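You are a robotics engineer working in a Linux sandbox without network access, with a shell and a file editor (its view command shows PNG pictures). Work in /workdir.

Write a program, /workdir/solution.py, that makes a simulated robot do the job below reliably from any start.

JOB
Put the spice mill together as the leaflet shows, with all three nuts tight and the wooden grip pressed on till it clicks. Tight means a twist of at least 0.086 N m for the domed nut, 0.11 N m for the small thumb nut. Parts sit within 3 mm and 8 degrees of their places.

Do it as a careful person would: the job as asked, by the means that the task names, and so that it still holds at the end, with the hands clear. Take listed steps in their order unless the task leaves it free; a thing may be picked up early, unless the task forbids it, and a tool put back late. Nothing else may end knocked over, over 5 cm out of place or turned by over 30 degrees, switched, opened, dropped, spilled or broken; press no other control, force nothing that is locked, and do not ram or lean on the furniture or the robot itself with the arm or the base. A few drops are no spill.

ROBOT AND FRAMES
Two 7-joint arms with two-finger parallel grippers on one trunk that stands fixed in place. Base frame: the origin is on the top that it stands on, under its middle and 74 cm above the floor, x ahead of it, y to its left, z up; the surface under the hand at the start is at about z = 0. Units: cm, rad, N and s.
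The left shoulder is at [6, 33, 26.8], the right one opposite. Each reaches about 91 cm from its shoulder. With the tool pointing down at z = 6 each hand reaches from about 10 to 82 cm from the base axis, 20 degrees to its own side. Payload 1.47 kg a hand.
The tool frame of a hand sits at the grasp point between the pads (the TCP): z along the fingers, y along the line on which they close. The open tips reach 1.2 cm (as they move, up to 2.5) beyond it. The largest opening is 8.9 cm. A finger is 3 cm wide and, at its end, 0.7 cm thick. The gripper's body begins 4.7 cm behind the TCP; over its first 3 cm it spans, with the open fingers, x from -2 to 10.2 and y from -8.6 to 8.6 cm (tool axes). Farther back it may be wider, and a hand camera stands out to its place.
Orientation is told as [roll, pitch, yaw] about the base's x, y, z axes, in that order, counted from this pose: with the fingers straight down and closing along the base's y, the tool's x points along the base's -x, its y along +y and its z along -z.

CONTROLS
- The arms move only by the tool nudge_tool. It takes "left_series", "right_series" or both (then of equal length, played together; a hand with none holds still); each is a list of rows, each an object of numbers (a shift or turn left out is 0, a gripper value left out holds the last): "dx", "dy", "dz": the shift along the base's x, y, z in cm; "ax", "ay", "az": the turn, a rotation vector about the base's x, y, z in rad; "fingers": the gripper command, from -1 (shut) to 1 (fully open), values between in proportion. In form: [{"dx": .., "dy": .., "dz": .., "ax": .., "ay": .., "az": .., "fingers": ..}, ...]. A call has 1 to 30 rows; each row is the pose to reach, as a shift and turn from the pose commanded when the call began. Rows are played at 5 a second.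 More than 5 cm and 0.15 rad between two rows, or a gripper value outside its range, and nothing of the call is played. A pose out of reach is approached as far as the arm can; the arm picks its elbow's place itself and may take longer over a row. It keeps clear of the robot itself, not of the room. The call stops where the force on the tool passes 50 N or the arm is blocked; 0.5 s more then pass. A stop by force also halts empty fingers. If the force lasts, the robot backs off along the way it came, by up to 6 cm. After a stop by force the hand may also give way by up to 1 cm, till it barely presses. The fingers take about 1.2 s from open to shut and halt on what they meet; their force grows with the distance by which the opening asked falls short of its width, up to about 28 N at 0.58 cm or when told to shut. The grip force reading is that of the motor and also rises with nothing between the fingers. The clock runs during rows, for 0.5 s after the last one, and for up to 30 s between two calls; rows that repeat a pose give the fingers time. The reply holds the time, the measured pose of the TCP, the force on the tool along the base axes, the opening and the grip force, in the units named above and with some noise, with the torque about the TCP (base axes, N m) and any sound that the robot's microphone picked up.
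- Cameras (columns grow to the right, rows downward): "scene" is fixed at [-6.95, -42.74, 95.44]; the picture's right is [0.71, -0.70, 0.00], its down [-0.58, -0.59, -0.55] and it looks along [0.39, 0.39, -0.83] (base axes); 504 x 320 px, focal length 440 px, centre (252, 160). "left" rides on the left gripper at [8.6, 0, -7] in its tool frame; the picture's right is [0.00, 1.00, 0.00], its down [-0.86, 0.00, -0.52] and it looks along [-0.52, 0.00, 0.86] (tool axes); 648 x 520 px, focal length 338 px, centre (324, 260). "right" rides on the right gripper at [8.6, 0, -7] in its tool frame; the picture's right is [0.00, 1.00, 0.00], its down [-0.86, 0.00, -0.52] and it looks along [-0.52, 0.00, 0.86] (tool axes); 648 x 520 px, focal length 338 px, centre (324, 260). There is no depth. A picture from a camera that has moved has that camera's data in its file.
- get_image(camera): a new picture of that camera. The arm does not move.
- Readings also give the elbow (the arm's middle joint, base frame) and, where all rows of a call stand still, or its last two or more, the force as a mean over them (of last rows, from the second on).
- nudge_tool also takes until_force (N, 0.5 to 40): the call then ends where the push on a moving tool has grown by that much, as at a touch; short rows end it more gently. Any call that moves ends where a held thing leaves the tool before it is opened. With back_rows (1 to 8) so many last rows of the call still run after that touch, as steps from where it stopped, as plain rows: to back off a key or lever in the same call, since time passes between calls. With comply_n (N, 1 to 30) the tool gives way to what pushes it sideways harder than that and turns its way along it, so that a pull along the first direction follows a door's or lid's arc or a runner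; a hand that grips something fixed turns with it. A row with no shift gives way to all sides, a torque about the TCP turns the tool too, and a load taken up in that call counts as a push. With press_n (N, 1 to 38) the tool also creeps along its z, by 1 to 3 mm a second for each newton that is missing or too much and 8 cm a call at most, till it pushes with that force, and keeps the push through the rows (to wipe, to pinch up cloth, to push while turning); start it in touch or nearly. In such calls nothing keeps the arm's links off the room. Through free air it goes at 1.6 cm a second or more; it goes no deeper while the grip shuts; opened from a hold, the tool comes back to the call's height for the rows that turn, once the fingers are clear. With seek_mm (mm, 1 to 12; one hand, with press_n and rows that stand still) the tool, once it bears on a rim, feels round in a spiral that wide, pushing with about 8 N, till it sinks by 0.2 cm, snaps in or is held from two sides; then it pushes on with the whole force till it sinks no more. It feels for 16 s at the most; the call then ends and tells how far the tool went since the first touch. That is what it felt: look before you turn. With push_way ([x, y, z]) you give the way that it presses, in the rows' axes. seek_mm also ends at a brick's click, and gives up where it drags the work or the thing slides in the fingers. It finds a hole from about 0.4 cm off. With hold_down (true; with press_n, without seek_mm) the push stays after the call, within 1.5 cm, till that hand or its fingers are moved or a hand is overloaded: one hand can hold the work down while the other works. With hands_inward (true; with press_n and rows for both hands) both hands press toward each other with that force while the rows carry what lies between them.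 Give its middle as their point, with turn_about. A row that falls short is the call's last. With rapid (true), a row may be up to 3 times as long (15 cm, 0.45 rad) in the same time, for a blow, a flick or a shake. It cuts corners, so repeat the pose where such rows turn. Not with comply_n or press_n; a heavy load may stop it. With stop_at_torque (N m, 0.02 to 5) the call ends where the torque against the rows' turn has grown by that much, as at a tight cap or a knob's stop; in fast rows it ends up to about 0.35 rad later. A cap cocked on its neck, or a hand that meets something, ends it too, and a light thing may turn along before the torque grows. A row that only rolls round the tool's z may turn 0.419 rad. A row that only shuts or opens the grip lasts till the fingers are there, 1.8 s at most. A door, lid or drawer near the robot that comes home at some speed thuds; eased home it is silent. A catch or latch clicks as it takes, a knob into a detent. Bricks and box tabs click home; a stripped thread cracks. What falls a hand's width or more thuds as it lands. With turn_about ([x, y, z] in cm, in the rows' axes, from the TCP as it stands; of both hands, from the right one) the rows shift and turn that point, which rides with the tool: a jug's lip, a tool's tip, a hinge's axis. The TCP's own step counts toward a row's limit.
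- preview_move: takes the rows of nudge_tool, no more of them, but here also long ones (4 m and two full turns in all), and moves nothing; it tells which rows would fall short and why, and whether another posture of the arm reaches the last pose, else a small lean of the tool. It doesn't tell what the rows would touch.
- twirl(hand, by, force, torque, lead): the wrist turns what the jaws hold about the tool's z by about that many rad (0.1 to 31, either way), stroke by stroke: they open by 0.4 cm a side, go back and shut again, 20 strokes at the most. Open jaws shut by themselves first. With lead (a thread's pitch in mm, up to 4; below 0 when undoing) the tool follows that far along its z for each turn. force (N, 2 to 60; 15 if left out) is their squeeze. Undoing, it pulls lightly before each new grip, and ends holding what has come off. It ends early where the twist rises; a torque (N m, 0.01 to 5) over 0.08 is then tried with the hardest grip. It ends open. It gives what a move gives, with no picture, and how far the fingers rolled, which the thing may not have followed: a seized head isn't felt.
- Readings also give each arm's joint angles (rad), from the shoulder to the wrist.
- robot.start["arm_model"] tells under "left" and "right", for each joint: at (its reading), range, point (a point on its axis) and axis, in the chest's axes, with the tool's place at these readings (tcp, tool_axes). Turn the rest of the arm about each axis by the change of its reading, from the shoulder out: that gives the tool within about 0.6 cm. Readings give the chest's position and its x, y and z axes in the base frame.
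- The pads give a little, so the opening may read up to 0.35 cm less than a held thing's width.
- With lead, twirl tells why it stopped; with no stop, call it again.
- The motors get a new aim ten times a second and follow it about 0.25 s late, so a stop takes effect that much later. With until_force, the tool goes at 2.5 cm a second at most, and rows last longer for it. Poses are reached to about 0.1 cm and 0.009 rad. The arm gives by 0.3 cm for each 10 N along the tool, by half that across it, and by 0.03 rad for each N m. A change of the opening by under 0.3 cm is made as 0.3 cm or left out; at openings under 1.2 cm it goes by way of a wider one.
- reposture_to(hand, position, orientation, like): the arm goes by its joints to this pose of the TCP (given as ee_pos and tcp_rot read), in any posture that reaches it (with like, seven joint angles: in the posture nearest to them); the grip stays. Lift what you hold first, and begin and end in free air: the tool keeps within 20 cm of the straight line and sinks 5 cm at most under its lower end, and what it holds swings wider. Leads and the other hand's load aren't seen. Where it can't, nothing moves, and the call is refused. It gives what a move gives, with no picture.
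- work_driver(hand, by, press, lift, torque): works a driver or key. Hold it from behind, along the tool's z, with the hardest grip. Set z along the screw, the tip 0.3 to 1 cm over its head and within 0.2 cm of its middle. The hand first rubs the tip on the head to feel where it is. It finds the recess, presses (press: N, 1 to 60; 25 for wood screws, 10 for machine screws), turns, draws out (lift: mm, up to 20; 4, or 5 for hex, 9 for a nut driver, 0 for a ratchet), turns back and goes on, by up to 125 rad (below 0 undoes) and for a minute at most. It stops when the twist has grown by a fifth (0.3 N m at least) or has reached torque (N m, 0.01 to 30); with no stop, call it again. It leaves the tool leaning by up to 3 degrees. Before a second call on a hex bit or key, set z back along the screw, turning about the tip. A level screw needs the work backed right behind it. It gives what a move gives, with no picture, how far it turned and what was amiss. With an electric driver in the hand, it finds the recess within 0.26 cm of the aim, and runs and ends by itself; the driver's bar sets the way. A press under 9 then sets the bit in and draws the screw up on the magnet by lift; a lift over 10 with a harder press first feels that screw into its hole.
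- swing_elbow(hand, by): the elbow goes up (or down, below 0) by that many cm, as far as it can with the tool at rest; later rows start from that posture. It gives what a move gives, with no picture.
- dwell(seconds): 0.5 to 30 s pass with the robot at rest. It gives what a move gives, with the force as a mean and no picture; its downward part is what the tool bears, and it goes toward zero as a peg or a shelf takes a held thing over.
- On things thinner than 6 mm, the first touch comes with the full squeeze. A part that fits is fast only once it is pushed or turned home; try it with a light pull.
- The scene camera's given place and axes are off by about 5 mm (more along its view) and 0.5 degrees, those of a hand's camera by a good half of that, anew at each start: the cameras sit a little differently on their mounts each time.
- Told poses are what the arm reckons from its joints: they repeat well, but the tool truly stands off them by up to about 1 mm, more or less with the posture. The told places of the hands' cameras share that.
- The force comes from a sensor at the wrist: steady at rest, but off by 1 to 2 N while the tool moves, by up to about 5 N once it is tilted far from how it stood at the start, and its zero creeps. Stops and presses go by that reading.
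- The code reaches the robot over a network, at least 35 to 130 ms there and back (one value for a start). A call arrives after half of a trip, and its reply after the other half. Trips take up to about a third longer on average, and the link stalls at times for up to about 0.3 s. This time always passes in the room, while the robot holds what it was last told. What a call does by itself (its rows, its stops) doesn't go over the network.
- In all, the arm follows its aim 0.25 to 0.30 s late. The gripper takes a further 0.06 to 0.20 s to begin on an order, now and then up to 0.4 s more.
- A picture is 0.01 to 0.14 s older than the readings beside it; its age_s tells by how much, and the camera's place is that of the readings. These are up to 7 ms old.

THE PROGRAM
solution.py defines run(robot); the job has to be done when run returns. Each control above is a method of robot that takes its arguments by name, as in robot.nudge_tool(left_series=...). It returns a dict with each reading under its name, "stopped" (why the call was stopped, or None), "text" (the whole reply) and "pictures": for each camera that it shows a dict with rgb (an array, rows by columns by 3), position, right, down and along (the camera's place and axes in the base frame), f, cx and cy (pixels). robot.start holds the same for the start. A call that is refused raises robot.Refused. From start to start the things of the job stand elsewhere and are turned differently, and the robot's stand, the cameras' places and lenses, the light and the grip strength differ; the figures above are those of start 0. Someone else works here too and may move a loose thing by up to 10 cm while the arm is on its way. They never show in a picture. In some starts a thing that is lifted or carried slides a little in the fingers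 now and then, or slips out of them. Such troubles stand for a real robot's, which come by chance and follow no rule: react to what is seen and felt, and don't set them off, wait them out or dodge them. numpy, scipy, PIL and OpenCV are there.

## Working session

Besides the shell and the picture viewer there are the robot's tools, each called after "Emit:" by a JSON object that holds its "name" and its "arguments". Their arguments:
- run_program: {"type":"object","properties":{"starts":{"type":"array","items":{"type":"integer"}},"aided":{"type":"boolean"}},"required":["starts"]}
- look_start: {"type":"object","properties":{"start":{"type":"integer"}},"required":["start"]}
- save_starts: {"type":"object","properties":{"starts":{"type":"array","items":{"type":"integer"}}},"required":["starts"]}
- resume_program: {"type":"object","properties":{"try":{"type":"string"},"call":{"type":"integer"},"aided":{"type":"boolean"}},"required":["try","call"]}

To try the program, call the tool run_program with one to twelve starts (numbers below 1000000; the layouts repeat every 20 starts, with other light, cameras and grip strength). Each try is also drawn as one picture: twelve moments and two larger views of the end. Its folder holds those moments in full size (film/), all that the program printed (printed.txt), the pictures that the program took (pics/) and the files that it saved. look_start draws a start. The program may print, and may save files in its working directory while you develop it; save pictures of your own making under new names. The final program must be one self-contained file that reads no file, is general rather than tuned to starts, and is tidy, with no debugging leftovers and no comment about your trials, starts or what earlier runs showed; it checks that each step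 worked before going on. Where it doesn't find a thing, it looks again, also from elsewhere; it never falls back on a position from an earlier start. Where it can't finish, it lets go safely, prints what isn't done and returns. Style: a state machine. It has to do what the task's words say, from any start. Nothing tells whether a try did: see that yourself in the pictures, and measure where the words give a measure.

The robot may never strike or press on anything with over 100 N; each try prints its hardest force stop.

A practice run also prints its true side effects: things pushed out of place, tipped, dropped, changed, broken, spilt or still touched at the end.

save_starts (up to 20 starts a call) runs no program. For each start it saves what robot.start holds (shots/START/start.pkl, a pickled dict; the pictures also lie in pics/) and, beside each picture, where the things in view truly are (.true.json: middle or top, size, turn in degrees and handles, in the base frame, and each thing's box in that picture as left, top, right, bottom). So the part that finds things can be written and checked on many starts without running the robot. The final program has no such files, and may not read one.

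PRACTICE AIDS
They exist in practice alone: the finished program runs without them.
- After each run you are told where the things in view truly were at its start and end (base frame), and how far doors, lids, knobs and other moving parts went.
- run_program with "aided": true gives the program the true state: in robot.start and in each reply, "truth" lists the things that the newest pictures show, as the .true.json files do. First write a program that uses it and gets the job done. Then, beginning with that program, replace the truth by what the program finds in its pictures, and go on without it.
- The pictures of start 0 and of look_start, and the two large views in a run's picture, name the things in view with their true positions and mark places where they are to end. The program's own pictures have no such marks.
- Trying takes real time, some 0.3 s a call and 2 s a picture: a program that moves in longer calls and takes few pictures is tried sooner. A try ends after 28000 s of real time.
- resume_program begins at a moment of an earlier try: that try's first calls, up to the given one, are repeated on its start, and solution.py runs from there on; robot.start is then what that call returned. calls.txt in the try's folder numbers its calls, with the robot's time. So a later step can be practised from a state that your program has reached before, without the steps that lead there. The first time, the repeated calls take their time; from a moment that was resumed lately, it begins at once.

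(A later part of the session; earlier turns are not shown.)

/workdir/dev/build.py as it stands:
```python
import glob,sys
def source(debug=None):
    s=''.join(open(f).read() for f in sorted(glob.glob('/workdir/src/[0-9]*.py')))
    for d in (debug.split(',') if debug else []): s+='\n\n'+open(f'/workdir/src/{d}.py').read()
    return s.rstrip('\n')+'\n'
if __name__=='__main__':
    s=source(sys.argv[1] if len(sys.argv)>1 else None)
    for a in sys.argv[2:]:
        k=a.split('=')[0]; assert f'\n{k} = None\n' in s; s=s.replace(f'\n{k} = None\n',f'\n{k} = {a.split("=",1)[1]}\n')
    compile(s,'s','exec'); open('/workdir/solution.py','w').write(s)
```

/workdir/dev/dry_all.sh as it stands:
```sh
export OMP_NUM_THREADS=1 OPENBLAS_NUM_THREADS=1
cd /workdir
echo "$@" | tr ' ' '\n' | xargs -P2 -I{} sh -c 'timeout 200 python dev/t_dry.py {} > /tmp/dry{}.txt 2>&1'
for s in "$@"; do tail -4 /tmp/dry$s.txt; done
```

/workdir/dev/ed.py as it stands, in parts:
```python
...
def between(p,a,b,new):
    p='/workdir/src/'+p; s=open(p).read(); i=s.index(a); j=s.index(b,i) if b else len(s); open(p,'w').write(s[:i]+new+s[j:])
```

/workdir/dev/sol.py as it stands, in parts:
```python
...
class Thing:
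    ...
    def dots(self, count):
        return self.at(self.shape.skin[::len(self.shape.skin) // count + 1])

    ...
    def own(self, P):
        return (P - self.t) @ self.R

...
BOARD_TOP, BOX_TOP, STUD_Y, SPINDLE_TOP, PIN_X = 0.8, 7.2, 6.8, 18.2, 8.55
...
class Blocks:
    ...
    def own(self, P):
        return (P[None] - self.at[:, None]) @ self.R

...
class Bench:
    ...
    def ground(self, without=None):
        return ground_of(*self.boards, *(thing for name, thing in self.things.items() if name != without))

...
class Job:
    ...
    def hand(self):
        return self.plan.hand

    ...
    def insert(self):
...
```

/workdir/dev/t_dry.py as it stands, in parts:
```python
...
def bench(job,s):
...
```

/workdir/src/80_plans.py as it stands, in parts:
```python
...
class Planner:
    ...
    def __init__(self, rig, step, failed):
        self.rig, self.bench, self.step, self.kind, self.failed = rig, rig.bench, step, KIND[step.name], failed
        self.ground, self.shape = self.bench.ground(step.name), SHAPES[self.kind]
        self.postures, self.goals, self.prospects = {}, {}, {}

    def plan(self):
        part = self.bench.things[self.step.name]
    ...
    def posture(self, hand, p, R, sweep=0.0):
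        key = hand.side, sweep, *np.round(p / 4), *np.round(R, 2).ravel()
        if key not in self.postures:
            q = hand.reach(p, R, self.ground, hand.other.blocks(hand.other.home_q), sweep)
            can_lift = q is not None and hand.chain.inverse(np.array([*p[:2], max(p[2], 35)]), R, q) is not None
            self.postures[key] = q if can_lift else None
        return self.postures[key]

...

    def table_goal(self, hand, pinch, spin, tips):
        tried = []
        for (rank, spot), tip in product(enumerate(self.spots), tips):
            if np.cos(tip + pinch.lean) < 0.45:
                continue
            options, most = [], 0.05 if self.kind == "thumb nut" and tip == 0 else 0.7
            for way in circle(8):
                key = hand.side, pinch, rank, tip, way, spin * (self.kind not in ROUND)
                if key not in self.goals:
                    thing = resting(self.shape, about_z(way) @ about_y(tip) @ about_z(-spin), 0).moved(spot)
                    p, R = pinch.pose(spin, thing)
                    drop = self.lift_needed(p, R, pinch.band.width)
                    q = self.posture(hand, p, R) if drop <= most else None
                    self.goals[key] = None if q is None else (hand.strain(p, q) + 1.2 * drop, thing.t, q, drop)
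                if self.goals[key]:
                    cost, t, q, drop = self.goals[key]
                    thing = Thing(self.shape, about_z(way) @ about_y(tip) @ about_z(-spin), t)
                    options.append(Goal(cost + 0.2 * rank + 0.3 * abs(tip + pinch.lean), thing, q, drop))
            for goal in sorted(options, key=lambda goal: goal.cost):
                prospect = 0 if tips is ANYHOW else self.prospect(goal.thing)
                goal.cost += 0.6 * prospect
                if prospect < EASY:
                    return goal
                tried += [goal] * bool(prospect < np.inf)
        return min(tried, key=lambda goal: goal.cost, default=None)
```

```bash
cd /workdir; cat src/10_shapes.py | sed -n 1,270p
```

```text
from collections import Counter
from contextlib import suppress
from dataclasses import dataclass
from enum import Enum, auto
from functools import cached_property, lru_cache
from itertools import product

import cv2
import numpy as np
from scipy.linalg import block_diag

UP = np.array([0.0, 0.0, 1.0])


# ---------------------------------------------------------------- geometry (cm, rad)

def unit(v):
    v = np.asarray(v, float)
    return v / np.maximum(np.linalg.norm(v, axis=-1, keepdims=True), 1e-12)


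def turn(vector):
    return cv2.Rodrigues(np.asarray(vector, float))[0]


def turn_vector(R):
    return cv2.Rodrigues(np.asarray(R, float))[0].ravel()


def about_y(angle):
    return turn([0, angle, 0])


def about_z(angle):
    return turn([0, 0, angle])


def wrap(angle, period=2 * np.pi):
    return (angle + period / 2) % period - period / 2


def heading(R):
    return np.arctan2(R[1, 0], R[0, 0])


def tilt(R):
    return np.arccos(np.clip(R[2, 2], -1, 1))


def swing(a, b):
    """The shortest rotation that takes direction a to direction b."""
    axis = np.cross(a, b)
    return turn(unit(axis) * np.arctan2(np.linalg.norm(axis), np.dot(a, b)))


def angle_between(A, B):
    return np.linalg.norm(turn_vector(A @ B.T))


def distance(a, b):
    return np.linalg.norm(np.subtract(a, b))


def circle(count):
    return np.arange(count) * 2 * np.pi / count


def middles(lo, hi, gap):
    count = max(1, int(np.ceil((hi - lo) / gap)))
    return lo + (hi - lo) * (np.arange(count) + 0.5) / count, (hi - lo) / count


def crossing(P, ray, lo, hi):
    """Where rays enter and leave a block."""
    a, b = (lo - P) / (ray + 1e-9), (hi - P) / (ray + 1e-9)
    a, b = np.minimum(a, b), np.maximum(a, b)
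    return np.maximum(np.maximum(a[..., 0], a[..., 1]), a[..., 2]), np.minimum(np.minimum(b[..., 0], b[..., 1]), b[..., 2])


# ---------------------------------------------------------------- shapes
# A line element is a row: point (3), direction (3), the normals on its two sides (3 + 3), length.

class Solid:
    def __init__(self, at=(0, 0, 0), R=np.eye(3)):
        self.at, self.R = np.array(at, float), R

    def inside(self, P):
        return self.holds((P - self.at) @ self.R)

    def lines(self, gap):
        E = self.own_lines(gap)
        E[:, :12] = (E[:, :12].reshape(-1, 3) @ self.R.T).reshape(-1, 12)
        E[:, :3] += self.at
        return E

    def skin(self, gap):
        return self.own_skin(gap) @ self.R.T + self.at


class Turned(Solid):
    """A solid of revolution about z, given by its anticlockwise (r, z) outline."""
    CELL = 0.02

    def __init__(self, outline, **pose):
        super().__init__(**pose)
        self.outline = np.array(outline, float)
        self.corner = np.array([0, self.outline[:, 1].min() - 2 * self.CELL])
        cells = (self.outline - self.corner) / self.CELL
        self.section = np.zeros(cells.max(0).astype(int)[::-1] + 4, np.uint8)
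        cv2.fillPoly(self.section, [np.round(cells * 16).astype(np.int32)], 1, shift=4)

    def holds(self, P):
        rows, columns = self.section.shape
        r = np.minimum(np.hypot(P[..., 0], P[..., 1]) / self.CELL + 0.5, columns - 1)
        z = np.clip((P[..., 2] - self.corner[1]) / self.CELL + 0.5, 0, rows - 1)
        return self.section[z.astype(int), r.astype(int)] > 0

    def own_lines(self, gap):
        def swept(rz, a):
            return np.c_[rz[0] * np.cos(a), rz[0] * np.sin(a), np.full(len(a), rz[1])]

        sides = np.roll(self.outline, -1, 0) - self.outline
        normals = unit(sides[:, ::-1] * [1, -1])
        rows = []
        for i, (point, side) in enumerate(zip(self.outline, sides)):
            if point[0] > 0:
                a = circle(max(12, int(2 * np.pi * point[0] / gap)))
                rows.append(np.c_[swept(point, a), swept((1, 0), a + np.pi / 2), swept(normals[i - 1], a),
                                  swept(normals[i], a), np.full(len(a), a[1] * point[0])])
            if normals[i, 0] > 0.05:
                a = circle(40)
                places, length = middles(0, np.linalg.norm(side), gap)
                rows += [np.c_[swept(point + unit(side) * s, a), swept(unit(side), a), swept(normals[i], a - a[1] / 2),
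                               swept(normals[i], a + a[1] / 2), np.full(len(a), length)] for s in places]
        return np.vstack(rows)

    def own_skin(self, gap):
        rings = []
        for a, b in zip(self.outline, np.roll(self.outline, -1, 0)):
            for r, z in np.linspace(a, b, int(np.linalg.norm(b - a) / gap) + 1, endpoint=False):
                angle = circle(int(2 * np.pi * r / gap) + 1)
                rings.append(np.c_[r * np.cos(angle), r * np.sin(angle), np.full(len(angle), z)])
        return np.vstack(rings)


class Block(Solid):
    def __init__(self, xs, ys, zs, **pose):
        super().__init__(**pose)
        self.lo, self.hi = np.sort(np.array([xs, ys, zs], float)).T

    def holds(self, P):
        between = (P > self.lo) & (P < self.hi)
        return between[..., 0] & between[..., 1] & between[..., 2]

    def own_lines(self, gap):
        rows = []
        for i, j, k in ((0, 1, 2), (1, 2, 0), (2, 0, 1)):
            places, length = middles(self.lo[k], self.hi[k], gap)
            for a, sign_a in ((self.lo[i], -1), (self.hi[i], 1)):
                for b, sign_b in ((self.lo[j], -1), (self.hi[j], 1)):
                    E = np.zeros((len(places), 13))
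                    E[:, [i, j, 3 + k, 6 + i, 9 + j, 12]] = a, b, 1, sign_a, sign_b, length
                    E[:, k] = places
                    rows.append(E)
        return np.vstack(rows)

    def own_skin(self, gap):
        axes = [np.linspace(a, b, int(np.ceil((b - a) / gap)) + 1) for a, b in zip(self.lo, self.hi)]
        P = np.stack(np.meshgrid(*axes), -1).reshape(-1, 3)
        return P[~self.holds(P)]


class Shape:
    """A union of solids less some cuts, with the edges that a camera can see of it."""

    def __init__(self, solids, cuts=(), gap=0.25, rounding=0.0):
        self.solids, self.cuts, self.rounding = solids, cuts, rounding
        self.skin = np.vstack([s.skin(0.25) for s in solids])
        self.lo, self.hi = self.skin.min(0), self.skin.max(0)
        self.middle = (self.lo + self.hi) / 2
        self.radius = np.linalg.norm(self.skin - self.middle, axis=1).max()
        self.steps = np.cumsum(np.linspace(0.05, min(0.12 * self.radius, 0.8), 24))
        E = np.vstack([s.lines(gap) for s in (*solids, *cuts)])
        P, A, B = E[:, :3], E[:, 6:9], E[:, 9:12]
        bend = (A * B).sum(1, keepdims=True)
        sharp = bend[:, 0] < 0.72
        signs = np.array([[-1, -1], [-1, 1], [1, -1], [1, 1]])
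        across = np.stack([A - bend * B, B - bend * A], 1) / np.maximum(1 - bend ** 2, 0.4)[:, None]
        filled = self.inside(P[:, None] + 0.05 * signs @ across)
        hollow = sharp & (filled.sum(1) == 3)
        flip = np.where(hollow[:, None], signs[filled.argmin(1)], -signs[filled.argmax(1)])
        A[sharp] *= flip[sharp, :1]
        B[sharp] *= flip[sharp, 1:]
        out = unit(A + B)
        real = np.where(sharp, filled.sum(1) % 2 == 1, self.inside(P - 0.06 * out) & ~self.inside(P + 0.06 * out))
        self.E, self.out, self.sharp, self.hollow = E[real], out[real], sharp[real], hollow[real]
        self.levels = (P * A).sum(1)[real], (P * B).sum(1)[real]

    def inside(self, P):
        hit = np.zeros(P.shape[:-1], bool)
        for solid in self.solids:
            hit |= solid.inside(P)
        for cut in self.cuts:
            hit &= ~cut.inside(P)
        return hit

    def edges(self, eye):
        """Point, direction, outward direction and length of each edge in sight, and whether it is a contour."""
        a, b = self.E[:, 6:9] @ eye > self.levels[0], self.E[:, 9:12] @ eye > self.levels[1]
        k = np.flatnonzero(np.where(self.hollow, a & b, np.where(self.sharp, a | b, a != b)))
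        P = self.E[k, :3] + 0.04 * self.out[k]
        k = k[~self.inside(P[:, None] + unit(eye - P)[:, None] * self.steps[:, None]).any(1)]
        E, out, contour = self.E[k], self.out[k], (a != b)[k]
        side = unit(np.cross(E[:, 3:6], eye - E[:, :3]))
        bulge = np.where(contour[:, None], side * np.sign((side * out).sum(1, keepdims=True)), out)
        inset = bulge - (E[:, 6:9] + E[:, 9:12]) / (1 + (E[:, 6:9] * E[:, 9:12]).sum(1, keepdims=True))
        return E[:, :3] + self.rounding * inset * (self.sharp & ~self.hollow)[k, None], E[:, 3:6], out, E[:, 12], contour


def tube(inner, outer, bottom, top, **pose):
    return Turned([(inner, bottom), (outer, bottom), (outer, top), (inner, top)], **pose)


def both(half):
    return -half, half


class Thing:
    def __init__(self, shape, R, t):
        self.shape, self.R, self.t = shape, R, np.array(t, float)

    @property
    def middle(self):
        return self.at(self.shape.middle)

    @property
    def skin(self):
        return self.at(self.shape.skin)

    def dots(self, count):
        return self.at(self.shape.skin[::len(self.shape.skin) // count + 1])

    def at(self, P):
        return np.asarray(P) @ self.R.T + self.t

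    def own(self, P):
        return (P - self.t) @ self.R

    def moved(self, shift=(0, 0, 0), R=np.eye(3)):
        """The thing turned about its middle and shifted."""
        return Thing(self.shape, R @ self.R, self.middle + shift - R @ self.R @ self.shape.middle)

    def placed(self, R, t):
        """The thing, so far given in a frame that stands at R and t, in the base frame."""
        return Thing(self.shape, R @ self.R, R @ self.t + t)

    def within(self, R, t):
        return Thing(self.shape, R.T @ self.R, (self.t - t) @ R)

    def hides(self, P, eye):
        Q = self.own(P)
        ray = unit(self.own(eye) - Q)
        enter, leave = crossing(Q, ray, self.shape.lo, self.shape.hi)
        near = np.maximum(enter, 0.15) < np.minimum(leave, distance(eye, P[0]))
        if near.any():
            reach = np.linspace(np.maximum(enter[near], 0.15), leave[near], 22, axis=1)[:, 1:-1]
            near[near] = self.shape.inside(Q[near, None] + ray[near, None] * reach[..., None]).any(1)
        return near
```

```bash
cd /workdir; cat src/30_vision.py; sed -n '/^def /p;/^class /p;/^[A-Z_, ]* = /p' src/50_search.py
```

```text
# ---------------------------------------------------------------- pictures and fits

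class View:
    """One picture with its camera, and the robot's body and the known things that may be in the way."""

    def __init__(self, picture, side, mount, body, things):
        self.side, self.rgb, self.body, self.things = side, picture["rgb"], body, things
        self.told = np.array(picture["position"], float), np.array([picture[k] for k in ("right", "down", "along")], float).T
        self.f, self.centre = picture["f"], np.array([picture["cx"], picture["cy"]]) - 0.5
        self.tone = cv2.GaussianBlur(np.sqrt(self.rgb.astype(np.float32) + 6), (0, 0), 0.7)
        self.set_mount(mount)

    def set_mount(self, mount):
        eye, R = self.told
        self.mount, self.eye, self.R = mount, eye + R @ mount[:3], R @ turn(mount[3:])

    def project(self, P):
        Q = (P - self.eye) @ self.R
        return self.f * Q[..., :2] / np.maximum(Q[..., 2:], 0.01) + self.centre

    def rays(self, uv):
        flat = (uv - self.centre) / self.f
        return np.concatenate([flat, np.ones(flat.shape[:-1] + (1,))], -1) @ self.R.T

    def sees(self, P, shape=None):
        seen = (np.abs(self.project(P) - self.centre) < self.centre - 4).all(1)
        seen[seen] = in_sight(P[seen], self.eye, self.body, self.things, shape)
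        return seen

    def colours(self, P, shape=None):
        """Logarithms of red, green and blue at those of the points that are in sight."""
        P = P[self.sees(P, shape)]
        return np.log(sample(self.rgb, self.project(P)[None])[0] + 8.0) if len(P) else np.zeros((0, 3))

    @cached_property
    def edgels(self):
        """The picture's edge pixels: their rays, the directions of the edges on a level plane, their strengths."""
        gx, gy = (cv2.Sobel(self.tone, cv2.CV_32F, *d, scale=0.125) for d in ((1, 0), (0, 1)))
        v, u = np.nonzero(cv2.Canny((200 * gx).astype(np.int16), (200 * gy).astype(np.int16), 25, 25, L2gradient=True))
        gx, gy = gx[v, u], gy[v, u]
        across = 0.5 * np.arctan2(2 * (gx * gy).sum(1), (gx ** 2 - gy ** 2).sum(1))
        power = (gx ** 2 + gy ** 2).sum(1)
        return np.c_[u, v], np.c_[-np.sin(across), np.cos(across)], power / (power + 0.6)


def in_sight(P, eye, body, things, shape):
    """Which points, lying on the given shape, are hidden neither by the robot nor by other things."""
    seen = np.ones(len(P), bool)
    for screen in [*body, *(thing for thing in things.values() if thing.shape is not shape)]:
        if seen.any():
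            seen[seen] = ~screen.hides(P[seen], eye)
    return seen


def sample(image, uv):
    uv = uv.astype(np.float32)
    return cv2.remap(image, uv[..., 0], uv[..., 1], cv2.INTER_LINEAR, borderMode=cv2.BORDER_REPLICATE)


def edges_seen(thing, view):
    """The thing's edges that a picture shows, in its own frame, with their lengths as seen."""
    eye = thing.own(view.eye)
    P, along, out, length, contour = thing.shape.edges(eye)
    seen = np.sqrt(np.maximum(1 - (along * unit(P - eye)).sum(1) ** 2, 0))
    keep = (seen > 0.25) & view.sees(thing.at(P + 0.05 * out), thing.shape)
    return P[keep], along[keep], out[keep], (length * seen)[keep], contour[keep]


def outline(thing, view, edges=None):
    """The thing's edges in a picture: points, pixels, outward normals, lengths as seen, and which are contours."""
    P, along, out, length, contour = edges or edges_seen(thing, view)
    P, along, out = thing.at(P), along @ thing.R.T, out @ thing.R.T
    uv = view.project(P)
    normal = unit((view.project(P + 0.01 * along) - uv)[:, ::-1] * [1, -1])
    normal *= np.where(((view.project(P + 0.01 * out) - uv) * normal).sum(1) < 0, -1, 1)[:, None]
    return P, uv, normal, length, contour


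def matches(thing, view, edges, span):
    """For each edge: its point, pixels moved per cm, the distance to the picture's edge, and a weight."""
    P, uv, normal, length, contour = outline(thing, view, edges)
    if len(P) < 3:
        return np.zeros((0, 8))
    s = np.arange(-span - 1, span + 1.01, 0.5)
    profile = sample(view.tone, uv[:, None] + normal[:, None] * s[:, None])
    slope, s = np.linalg.norm(profile[:, 2:] - profile[:, :-2], axis=2), s[1:-1]
    peak = (slope[:, 1:-1] >= slope[:, :-2]) & (slope[:, 1:-1] > slope[:, 2:])
    merit = peak * np.sqrt(slope[:, 1:-1]) * np.exp(-0.5 * (s[1:-1] / (0.8 * span)) ** 2)
    i, k, found = np.arange(len(P)), merit.argmax(1) + 1, merit.max(1) > 0
    before, top, after = slope[i, k - 1], slope[i, k], slope[i, k + 1]
    offset = s[k] + 0.25 * (before - after) / np.minimum(before - 2 * top + after, -1e-6)
    weight = 4 * length * np.where(contour, 1, 0.6) * top ** 2 / (top ** 2 + 0.6)
    Q = (P - view.eye) @ view.R
    gain = (np.c_[normal, -(normal * Q[:, :2]).sum(1) / Q[:, 2]] * view.f / Q[:, 2:]) @ view.R.T
    return np.c_[P, gain, offset, weight][found]


def solve(J, offset, weight, span, stiffness, pull):
    x = np.zeros(J.shape[1])
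    for scale in (1.0, 0.6, 0.35, 0.35):
        w = weight / (1 + ((offset - J @ x) / (scale * max(span, 2))) ** 2) ** 2
        x = np.linalg.solve(stiffness + (J.T * w) @ J, (J.T * w) @ offset - stiffness @ pull)
    return x


# Ties hold a fit to where it began: one over the variances of its shift and its turn.
FREE = np.diag([0.5, 0.5, 0.5, 1, 1, 1]) ** 2
LEVEL = np.diag([0.5, 0.5, 300, 3000, 3000, 1]) ** 2
STANDING = np.diag([1, 1, 30, 50, 50, 300]) ** 2
SHIFT_ONLY = np.diag([1, 1, 300, 3000, 3000, 3000]) ** 2
SWINGING = np.diag([1, 1, 3, 20, 20, 3]) ** 2

# How a camera's mount shifts its line of sight at the fingertips, where the line is well known.
AT_TIPS = np.array([[1, 0, 0, 0, 12, -1.4], [0, 1, -0.115, -12.2, 0, 0]])
UNKNOWN_MOUNT = np.diag([3, 3, 3, 200, 200, 200]) ** 2 + 300 ** 2 * AT_TIPS.T @ AT_TIPS
KNOWN_MOUNT = np.diag([30, 30, 30, 400, 400, 400]) ** 2 + 300 ** 2 * AT_TIPS.T @ AT_TIPS


def fingertips(views, near):
    """The pixel between the ends of the black, nearly shut fingers, in pictures by one camera."""
    u, v = near.astype(int) - (50, 35)
    light = np.median([view.tone[v:v + 80, u:u + 100].mean(2) for view in views], 0)
    black, bright = np.percentile(light, [5, 70])
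    dark = np.clip(2 - 3 * (light - black) / (bright - black), 0, 1)
    top = np.clip((dark.sum(1) > 15).argmax(), 4, 55)
    rows, columns = dark[top - 4:top + 6].sum(1), dark[top + 5:top + 25].sum(0)
    return np.array([u + columns @ np.arange(100) / columns.sum(), v + top + 5.5 - rows.sum() / rows[-1]])


def grip_tie(closing, axis, free_spin, free_pivot):
    """A held part may slide between the pads, and perhaps spin or pivot on them, but stays square to them."""
    frame = np.array([closing, np.cross(closing, axis), axis])
    shifts, turns = [40, 2, 2], [10 if free_pivot else 1500, 1500, 10 if free_spin else 1500]
    return block_diag(*(frame.T @ np.diag(tie) ** 2 @ frame for tie in (shifts, turns)))


def adjust(things, ties, views, spans, mount_tie=None):
    """Moves things onto their edges in the pictures. With a tie for the cameras' mounts, these give way too."""
    sides = sorted({view.side for view in views}) if mount_tie is not None else []
    stiffness, first = block_diag(*ties, *[mount_tie] * len(sides)), things
    drift = np.zeros((len(sides), 6))
    for k, span in enumerate(spans):
        if k % 3 == 0:
            pairs = [(i, view, edges_seen(thing, view)) for i, thing in enumerate(things) for view in views]
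        rows = []
        for i, view, edges in pairs:
            M = matches(things[i], view, edges, span)
            P, gain, J = M[:, :3], M[:, 3:6], np.zeros((len(M), len(things) + len(sides), 6))
            J[:, i] = np.c_[gain, np.cross(P - things[i].middle, gain)]
            if sides:
                J[:, len(things) + sides.index(view.side)] = -np.c_[gain @ view.R, np.cross(P - view.eye, gain) @ view.R]
            rows.append(np.c_[J.reshape(len(M), len(stiffness)), M[:, 6:]])
        A = np.vstack(rows)
        pull = [np.r_[a.middle - b.middle, turn_vector(a.R @ b.R.T)] for a, b in zip(things, first)]
        x = solve(A[:, :-2], A[:, -2], A[:, -1], span, stiffness, np.concatenate([*pull, *drift])).reshape(-1, 6)
        things = [thing.moved(step[:3], turn(step[3:])) for thing, step in zip(things, x)]
        drift += x[len(things):]
        for view in views if sides else []:
            view.set_mount(view.mount + x[len(things) + sides.index(view.side)])
    return things


def refine(thing, views, spans=(5, 3, 2, 1.5), tie=FREE):
    return adjust([thing], [tie], views, spans)[0]


class Relief:
    WAYS, RISE = 8, 0.6
            P = np.stack(np.meshgrid(*axes, [z], indexing="ij"), -1).reshape(-1, 3)
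def resting(shape, R, floor):
def leanings(*rings):
def poses_of(name):
def support(thing, views):
def best_views(thing, views):
    P = thing.dots(20)
def best_of(things, views):
def tint(colours, wood):
def shade(thing, views, woods):
    P = thing.dots(150)
def wood_colour(views):
    P = np.stack(np.meshgrid(np.linspace(5, 50, 30), np.linspace(-55, 55, 60), [0]), -1).reshape(-1, 3)
def keyed(kind, thing, views):
```

```bash
cd /workdir; export OMP_NUM_THREADS=1 OPENBLAS_NUM_THREADS=1; cat > /tmp/e.py <<'EOF'
import sys; sys.path.insert(0,'dev'); from ed import *
between('80_plans.py','    @cached_property\n    def spots','    def table_goal','''    def free_spots(self, hand):
        """Free places on the table or on a board, the most roomy and handy first."""
        P = np.stack(np.meshgrid(np.arange(17, 48), np.arange(-45, 46), [0.0]), -1).reshape(-1, 3)
        P = P[np.linalg.norm(P[:, :2] - hand.other.chain.points[0][:2], axis=1) > 29]
        least, most = round(min(self.shape.hi[:2]) + 1), round(self.shape.radius + 1)
        for board in self.bench.boards:
            P[(np.abs(board.own(P)[:, :2]) < board.shape.hi[:2] - least).all(1), 2] = BOARD_TOP
        cost = 0.05 * np.linalg.norm(P - [26, 0, 0], axis=1) + 99 * (self.ground.height(P, least) > P[:, 2] + 0.1)
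        for room, height in ((0, 0.1), (2, 0.1), (4, 1), (8, 5)):
            cost += self.ground.height(P, most + room) > P[:, 2] + height
        for place, *_ in self.failed:
            cost += 2 * (np.linalg.norm(P - place, axis=1) < 6)
        spots = []
        for _ in range(6):
            spots += [P[cost.argmin()]] * bool(cost.min() < 99)
            cost[np.linalg.norm(P - P[cost.argmin()], axis=1) < 8] = 99
        return spots

    def rests_freely(self, thing, level):
        P = thing.dots(150)
        return self.ground.height(P, 0.9).max() < level + 0.1 and self.ground.height(P, 0.2).min() > level - 0.1

''')
sub('80_plans.py',[("enumerate(self.spots), tips","enumerate(self.spots[hand]), tips"),
("q = self.posture(hand, p, R) if drop <= most else None","q = self.posture(hand, p, R) if drop <= most and self.rests_freely(thing, spot[2]) else None"),
("        self.postures, self.goals, self.prospects = {}, {}, {}\n","        self.postures, self.goals, self.prospects = {}, {}, {}\n        self.spots = {hand: self.free_spots(hand) for hand in rig.hands}\n")])
EOF
python /tmp/e.py; bash dev/dry_all.sh 12 16 10 13
```

```text
--- 12
The spice mill is put together.
drawe:l>DOWN 3.6 l0.0 d0.2; drawe:r 0.4 l0.0; spind:l 0.0 l0.0; cone:l 2.5 l0.6 d0.6; ring:l 0.9 l-0.6; hoppe:l>DOWN 1.6 l-0.6; hoppe:l 1.0 l0.0; left :r>DOWN 1.8 l-0.6; left :r 1.5 l0.0; right:r>DOWN 3.7 l-0.6; right:l 0.4 l0.0; cover:r 0.5 l-0.4; colla:r 0.7 l-0.2; crank:r 0.8 l0.0; washe:r 1.3 l-0.4 o0.7; domed:l 0.3 l0.0; grip:r>DOWN 1.8 l-2.2; grip:r 1.4 l-1.0
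510 145 {'FIND': 8, 'CHOOSE': 76, 'CARRY': 12, 'CHECK': 2}
--- 16
The spice mill is put together.
drawe:l>DOWN 2.6 l-0.4 d0.0; drawe:l 1.1 l-0.2; spind:l 0.0 l0.0; cone:l 1.8 l-0.6 d0.6; ring:l 1.0 l-0.6; hoppe:l>DOWN 1.6 l-0.6; hoppe:l 1.0 l0.0; left :r>DOWN 1.0 l-0.6; left :r 0.3 l0.0; right:r>DOWN 1.9 l-0.2; right:l 0.1 l0.0; cover:r 0.4 l-0.2; colla:r 0.3 l0.0; crank:r>DOWN 4.4 l-0.4; crank:r 1.7 l0.0; washe:r 1.3 l-0.4 o0.7; domed:r>DOWN 1.5 l-0.2; domed:l 0.8 l0.0; grip:r 1.0 l-1.0
513 141 {'FIND': 7, 'CHOOSE': 92, 'CARRY': 9, 'CHECK': 2}
--- 10
The spice mill is put together.
drawe:l 1.4 l-0.2; spind:l 0.0 l0.0; cone:l 2.1 l0.6 d0.6; ring:l 0.8 l-0.6; hoppe:l>DOWN 1.7 l-0.6; hoppe:l 1.0 l0.0; left :r>DOWN 1.7 l-0.6; left :r 0.7 l0.0; right:r>DOWN 2.6 l-0.8; right:l 0.5 l0.0; cover:r 0.5 l-0.4; colla:r 0.3 l0.0; crank:r 0.6 l0.0; washe:r 1.5 l-0.4 o0.7; domed:l>DOWN 3.6 l-0.6; domed:l 1.5 l0.0; grip:r 0.8 l-1.0
475 135 {'FIND': 5, 'CHOOSE': 78, 'CARRY': 8, 'CHECK': 1}
--- 13
The spice mill is put together.
drawe:l 0.8 l-0.2; spind:l 0.0 l0.0; cone:l 1.9 l-0.6 d0.6; ring:l 1.0 l-0.6; hoppe:l 1.0 l0.0; left :r>DOWN 2.9 l-0.4; left :r 1.2 l0.0; right:r>DOWN 1.7 l-0.8; right:l 0.3 l0.0; cover:r 0.1 l0.2; colla:r 0.9 l-0.4; crank:r 1.4 l0.0; washe:r 1.3 l-0.4 o0.7; domed:r>DOWN 2.4 l0.0; domed:l 0.5 l0.0; grip:r 0.7 l1.0
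475 135 {'FIND': 6, 'CHOOSE': 48, 'CARRY': 8, 'CHECK': 1}
```

```bash
cd /workdir; python dev/build.py debug
```

```text
(no output)
```

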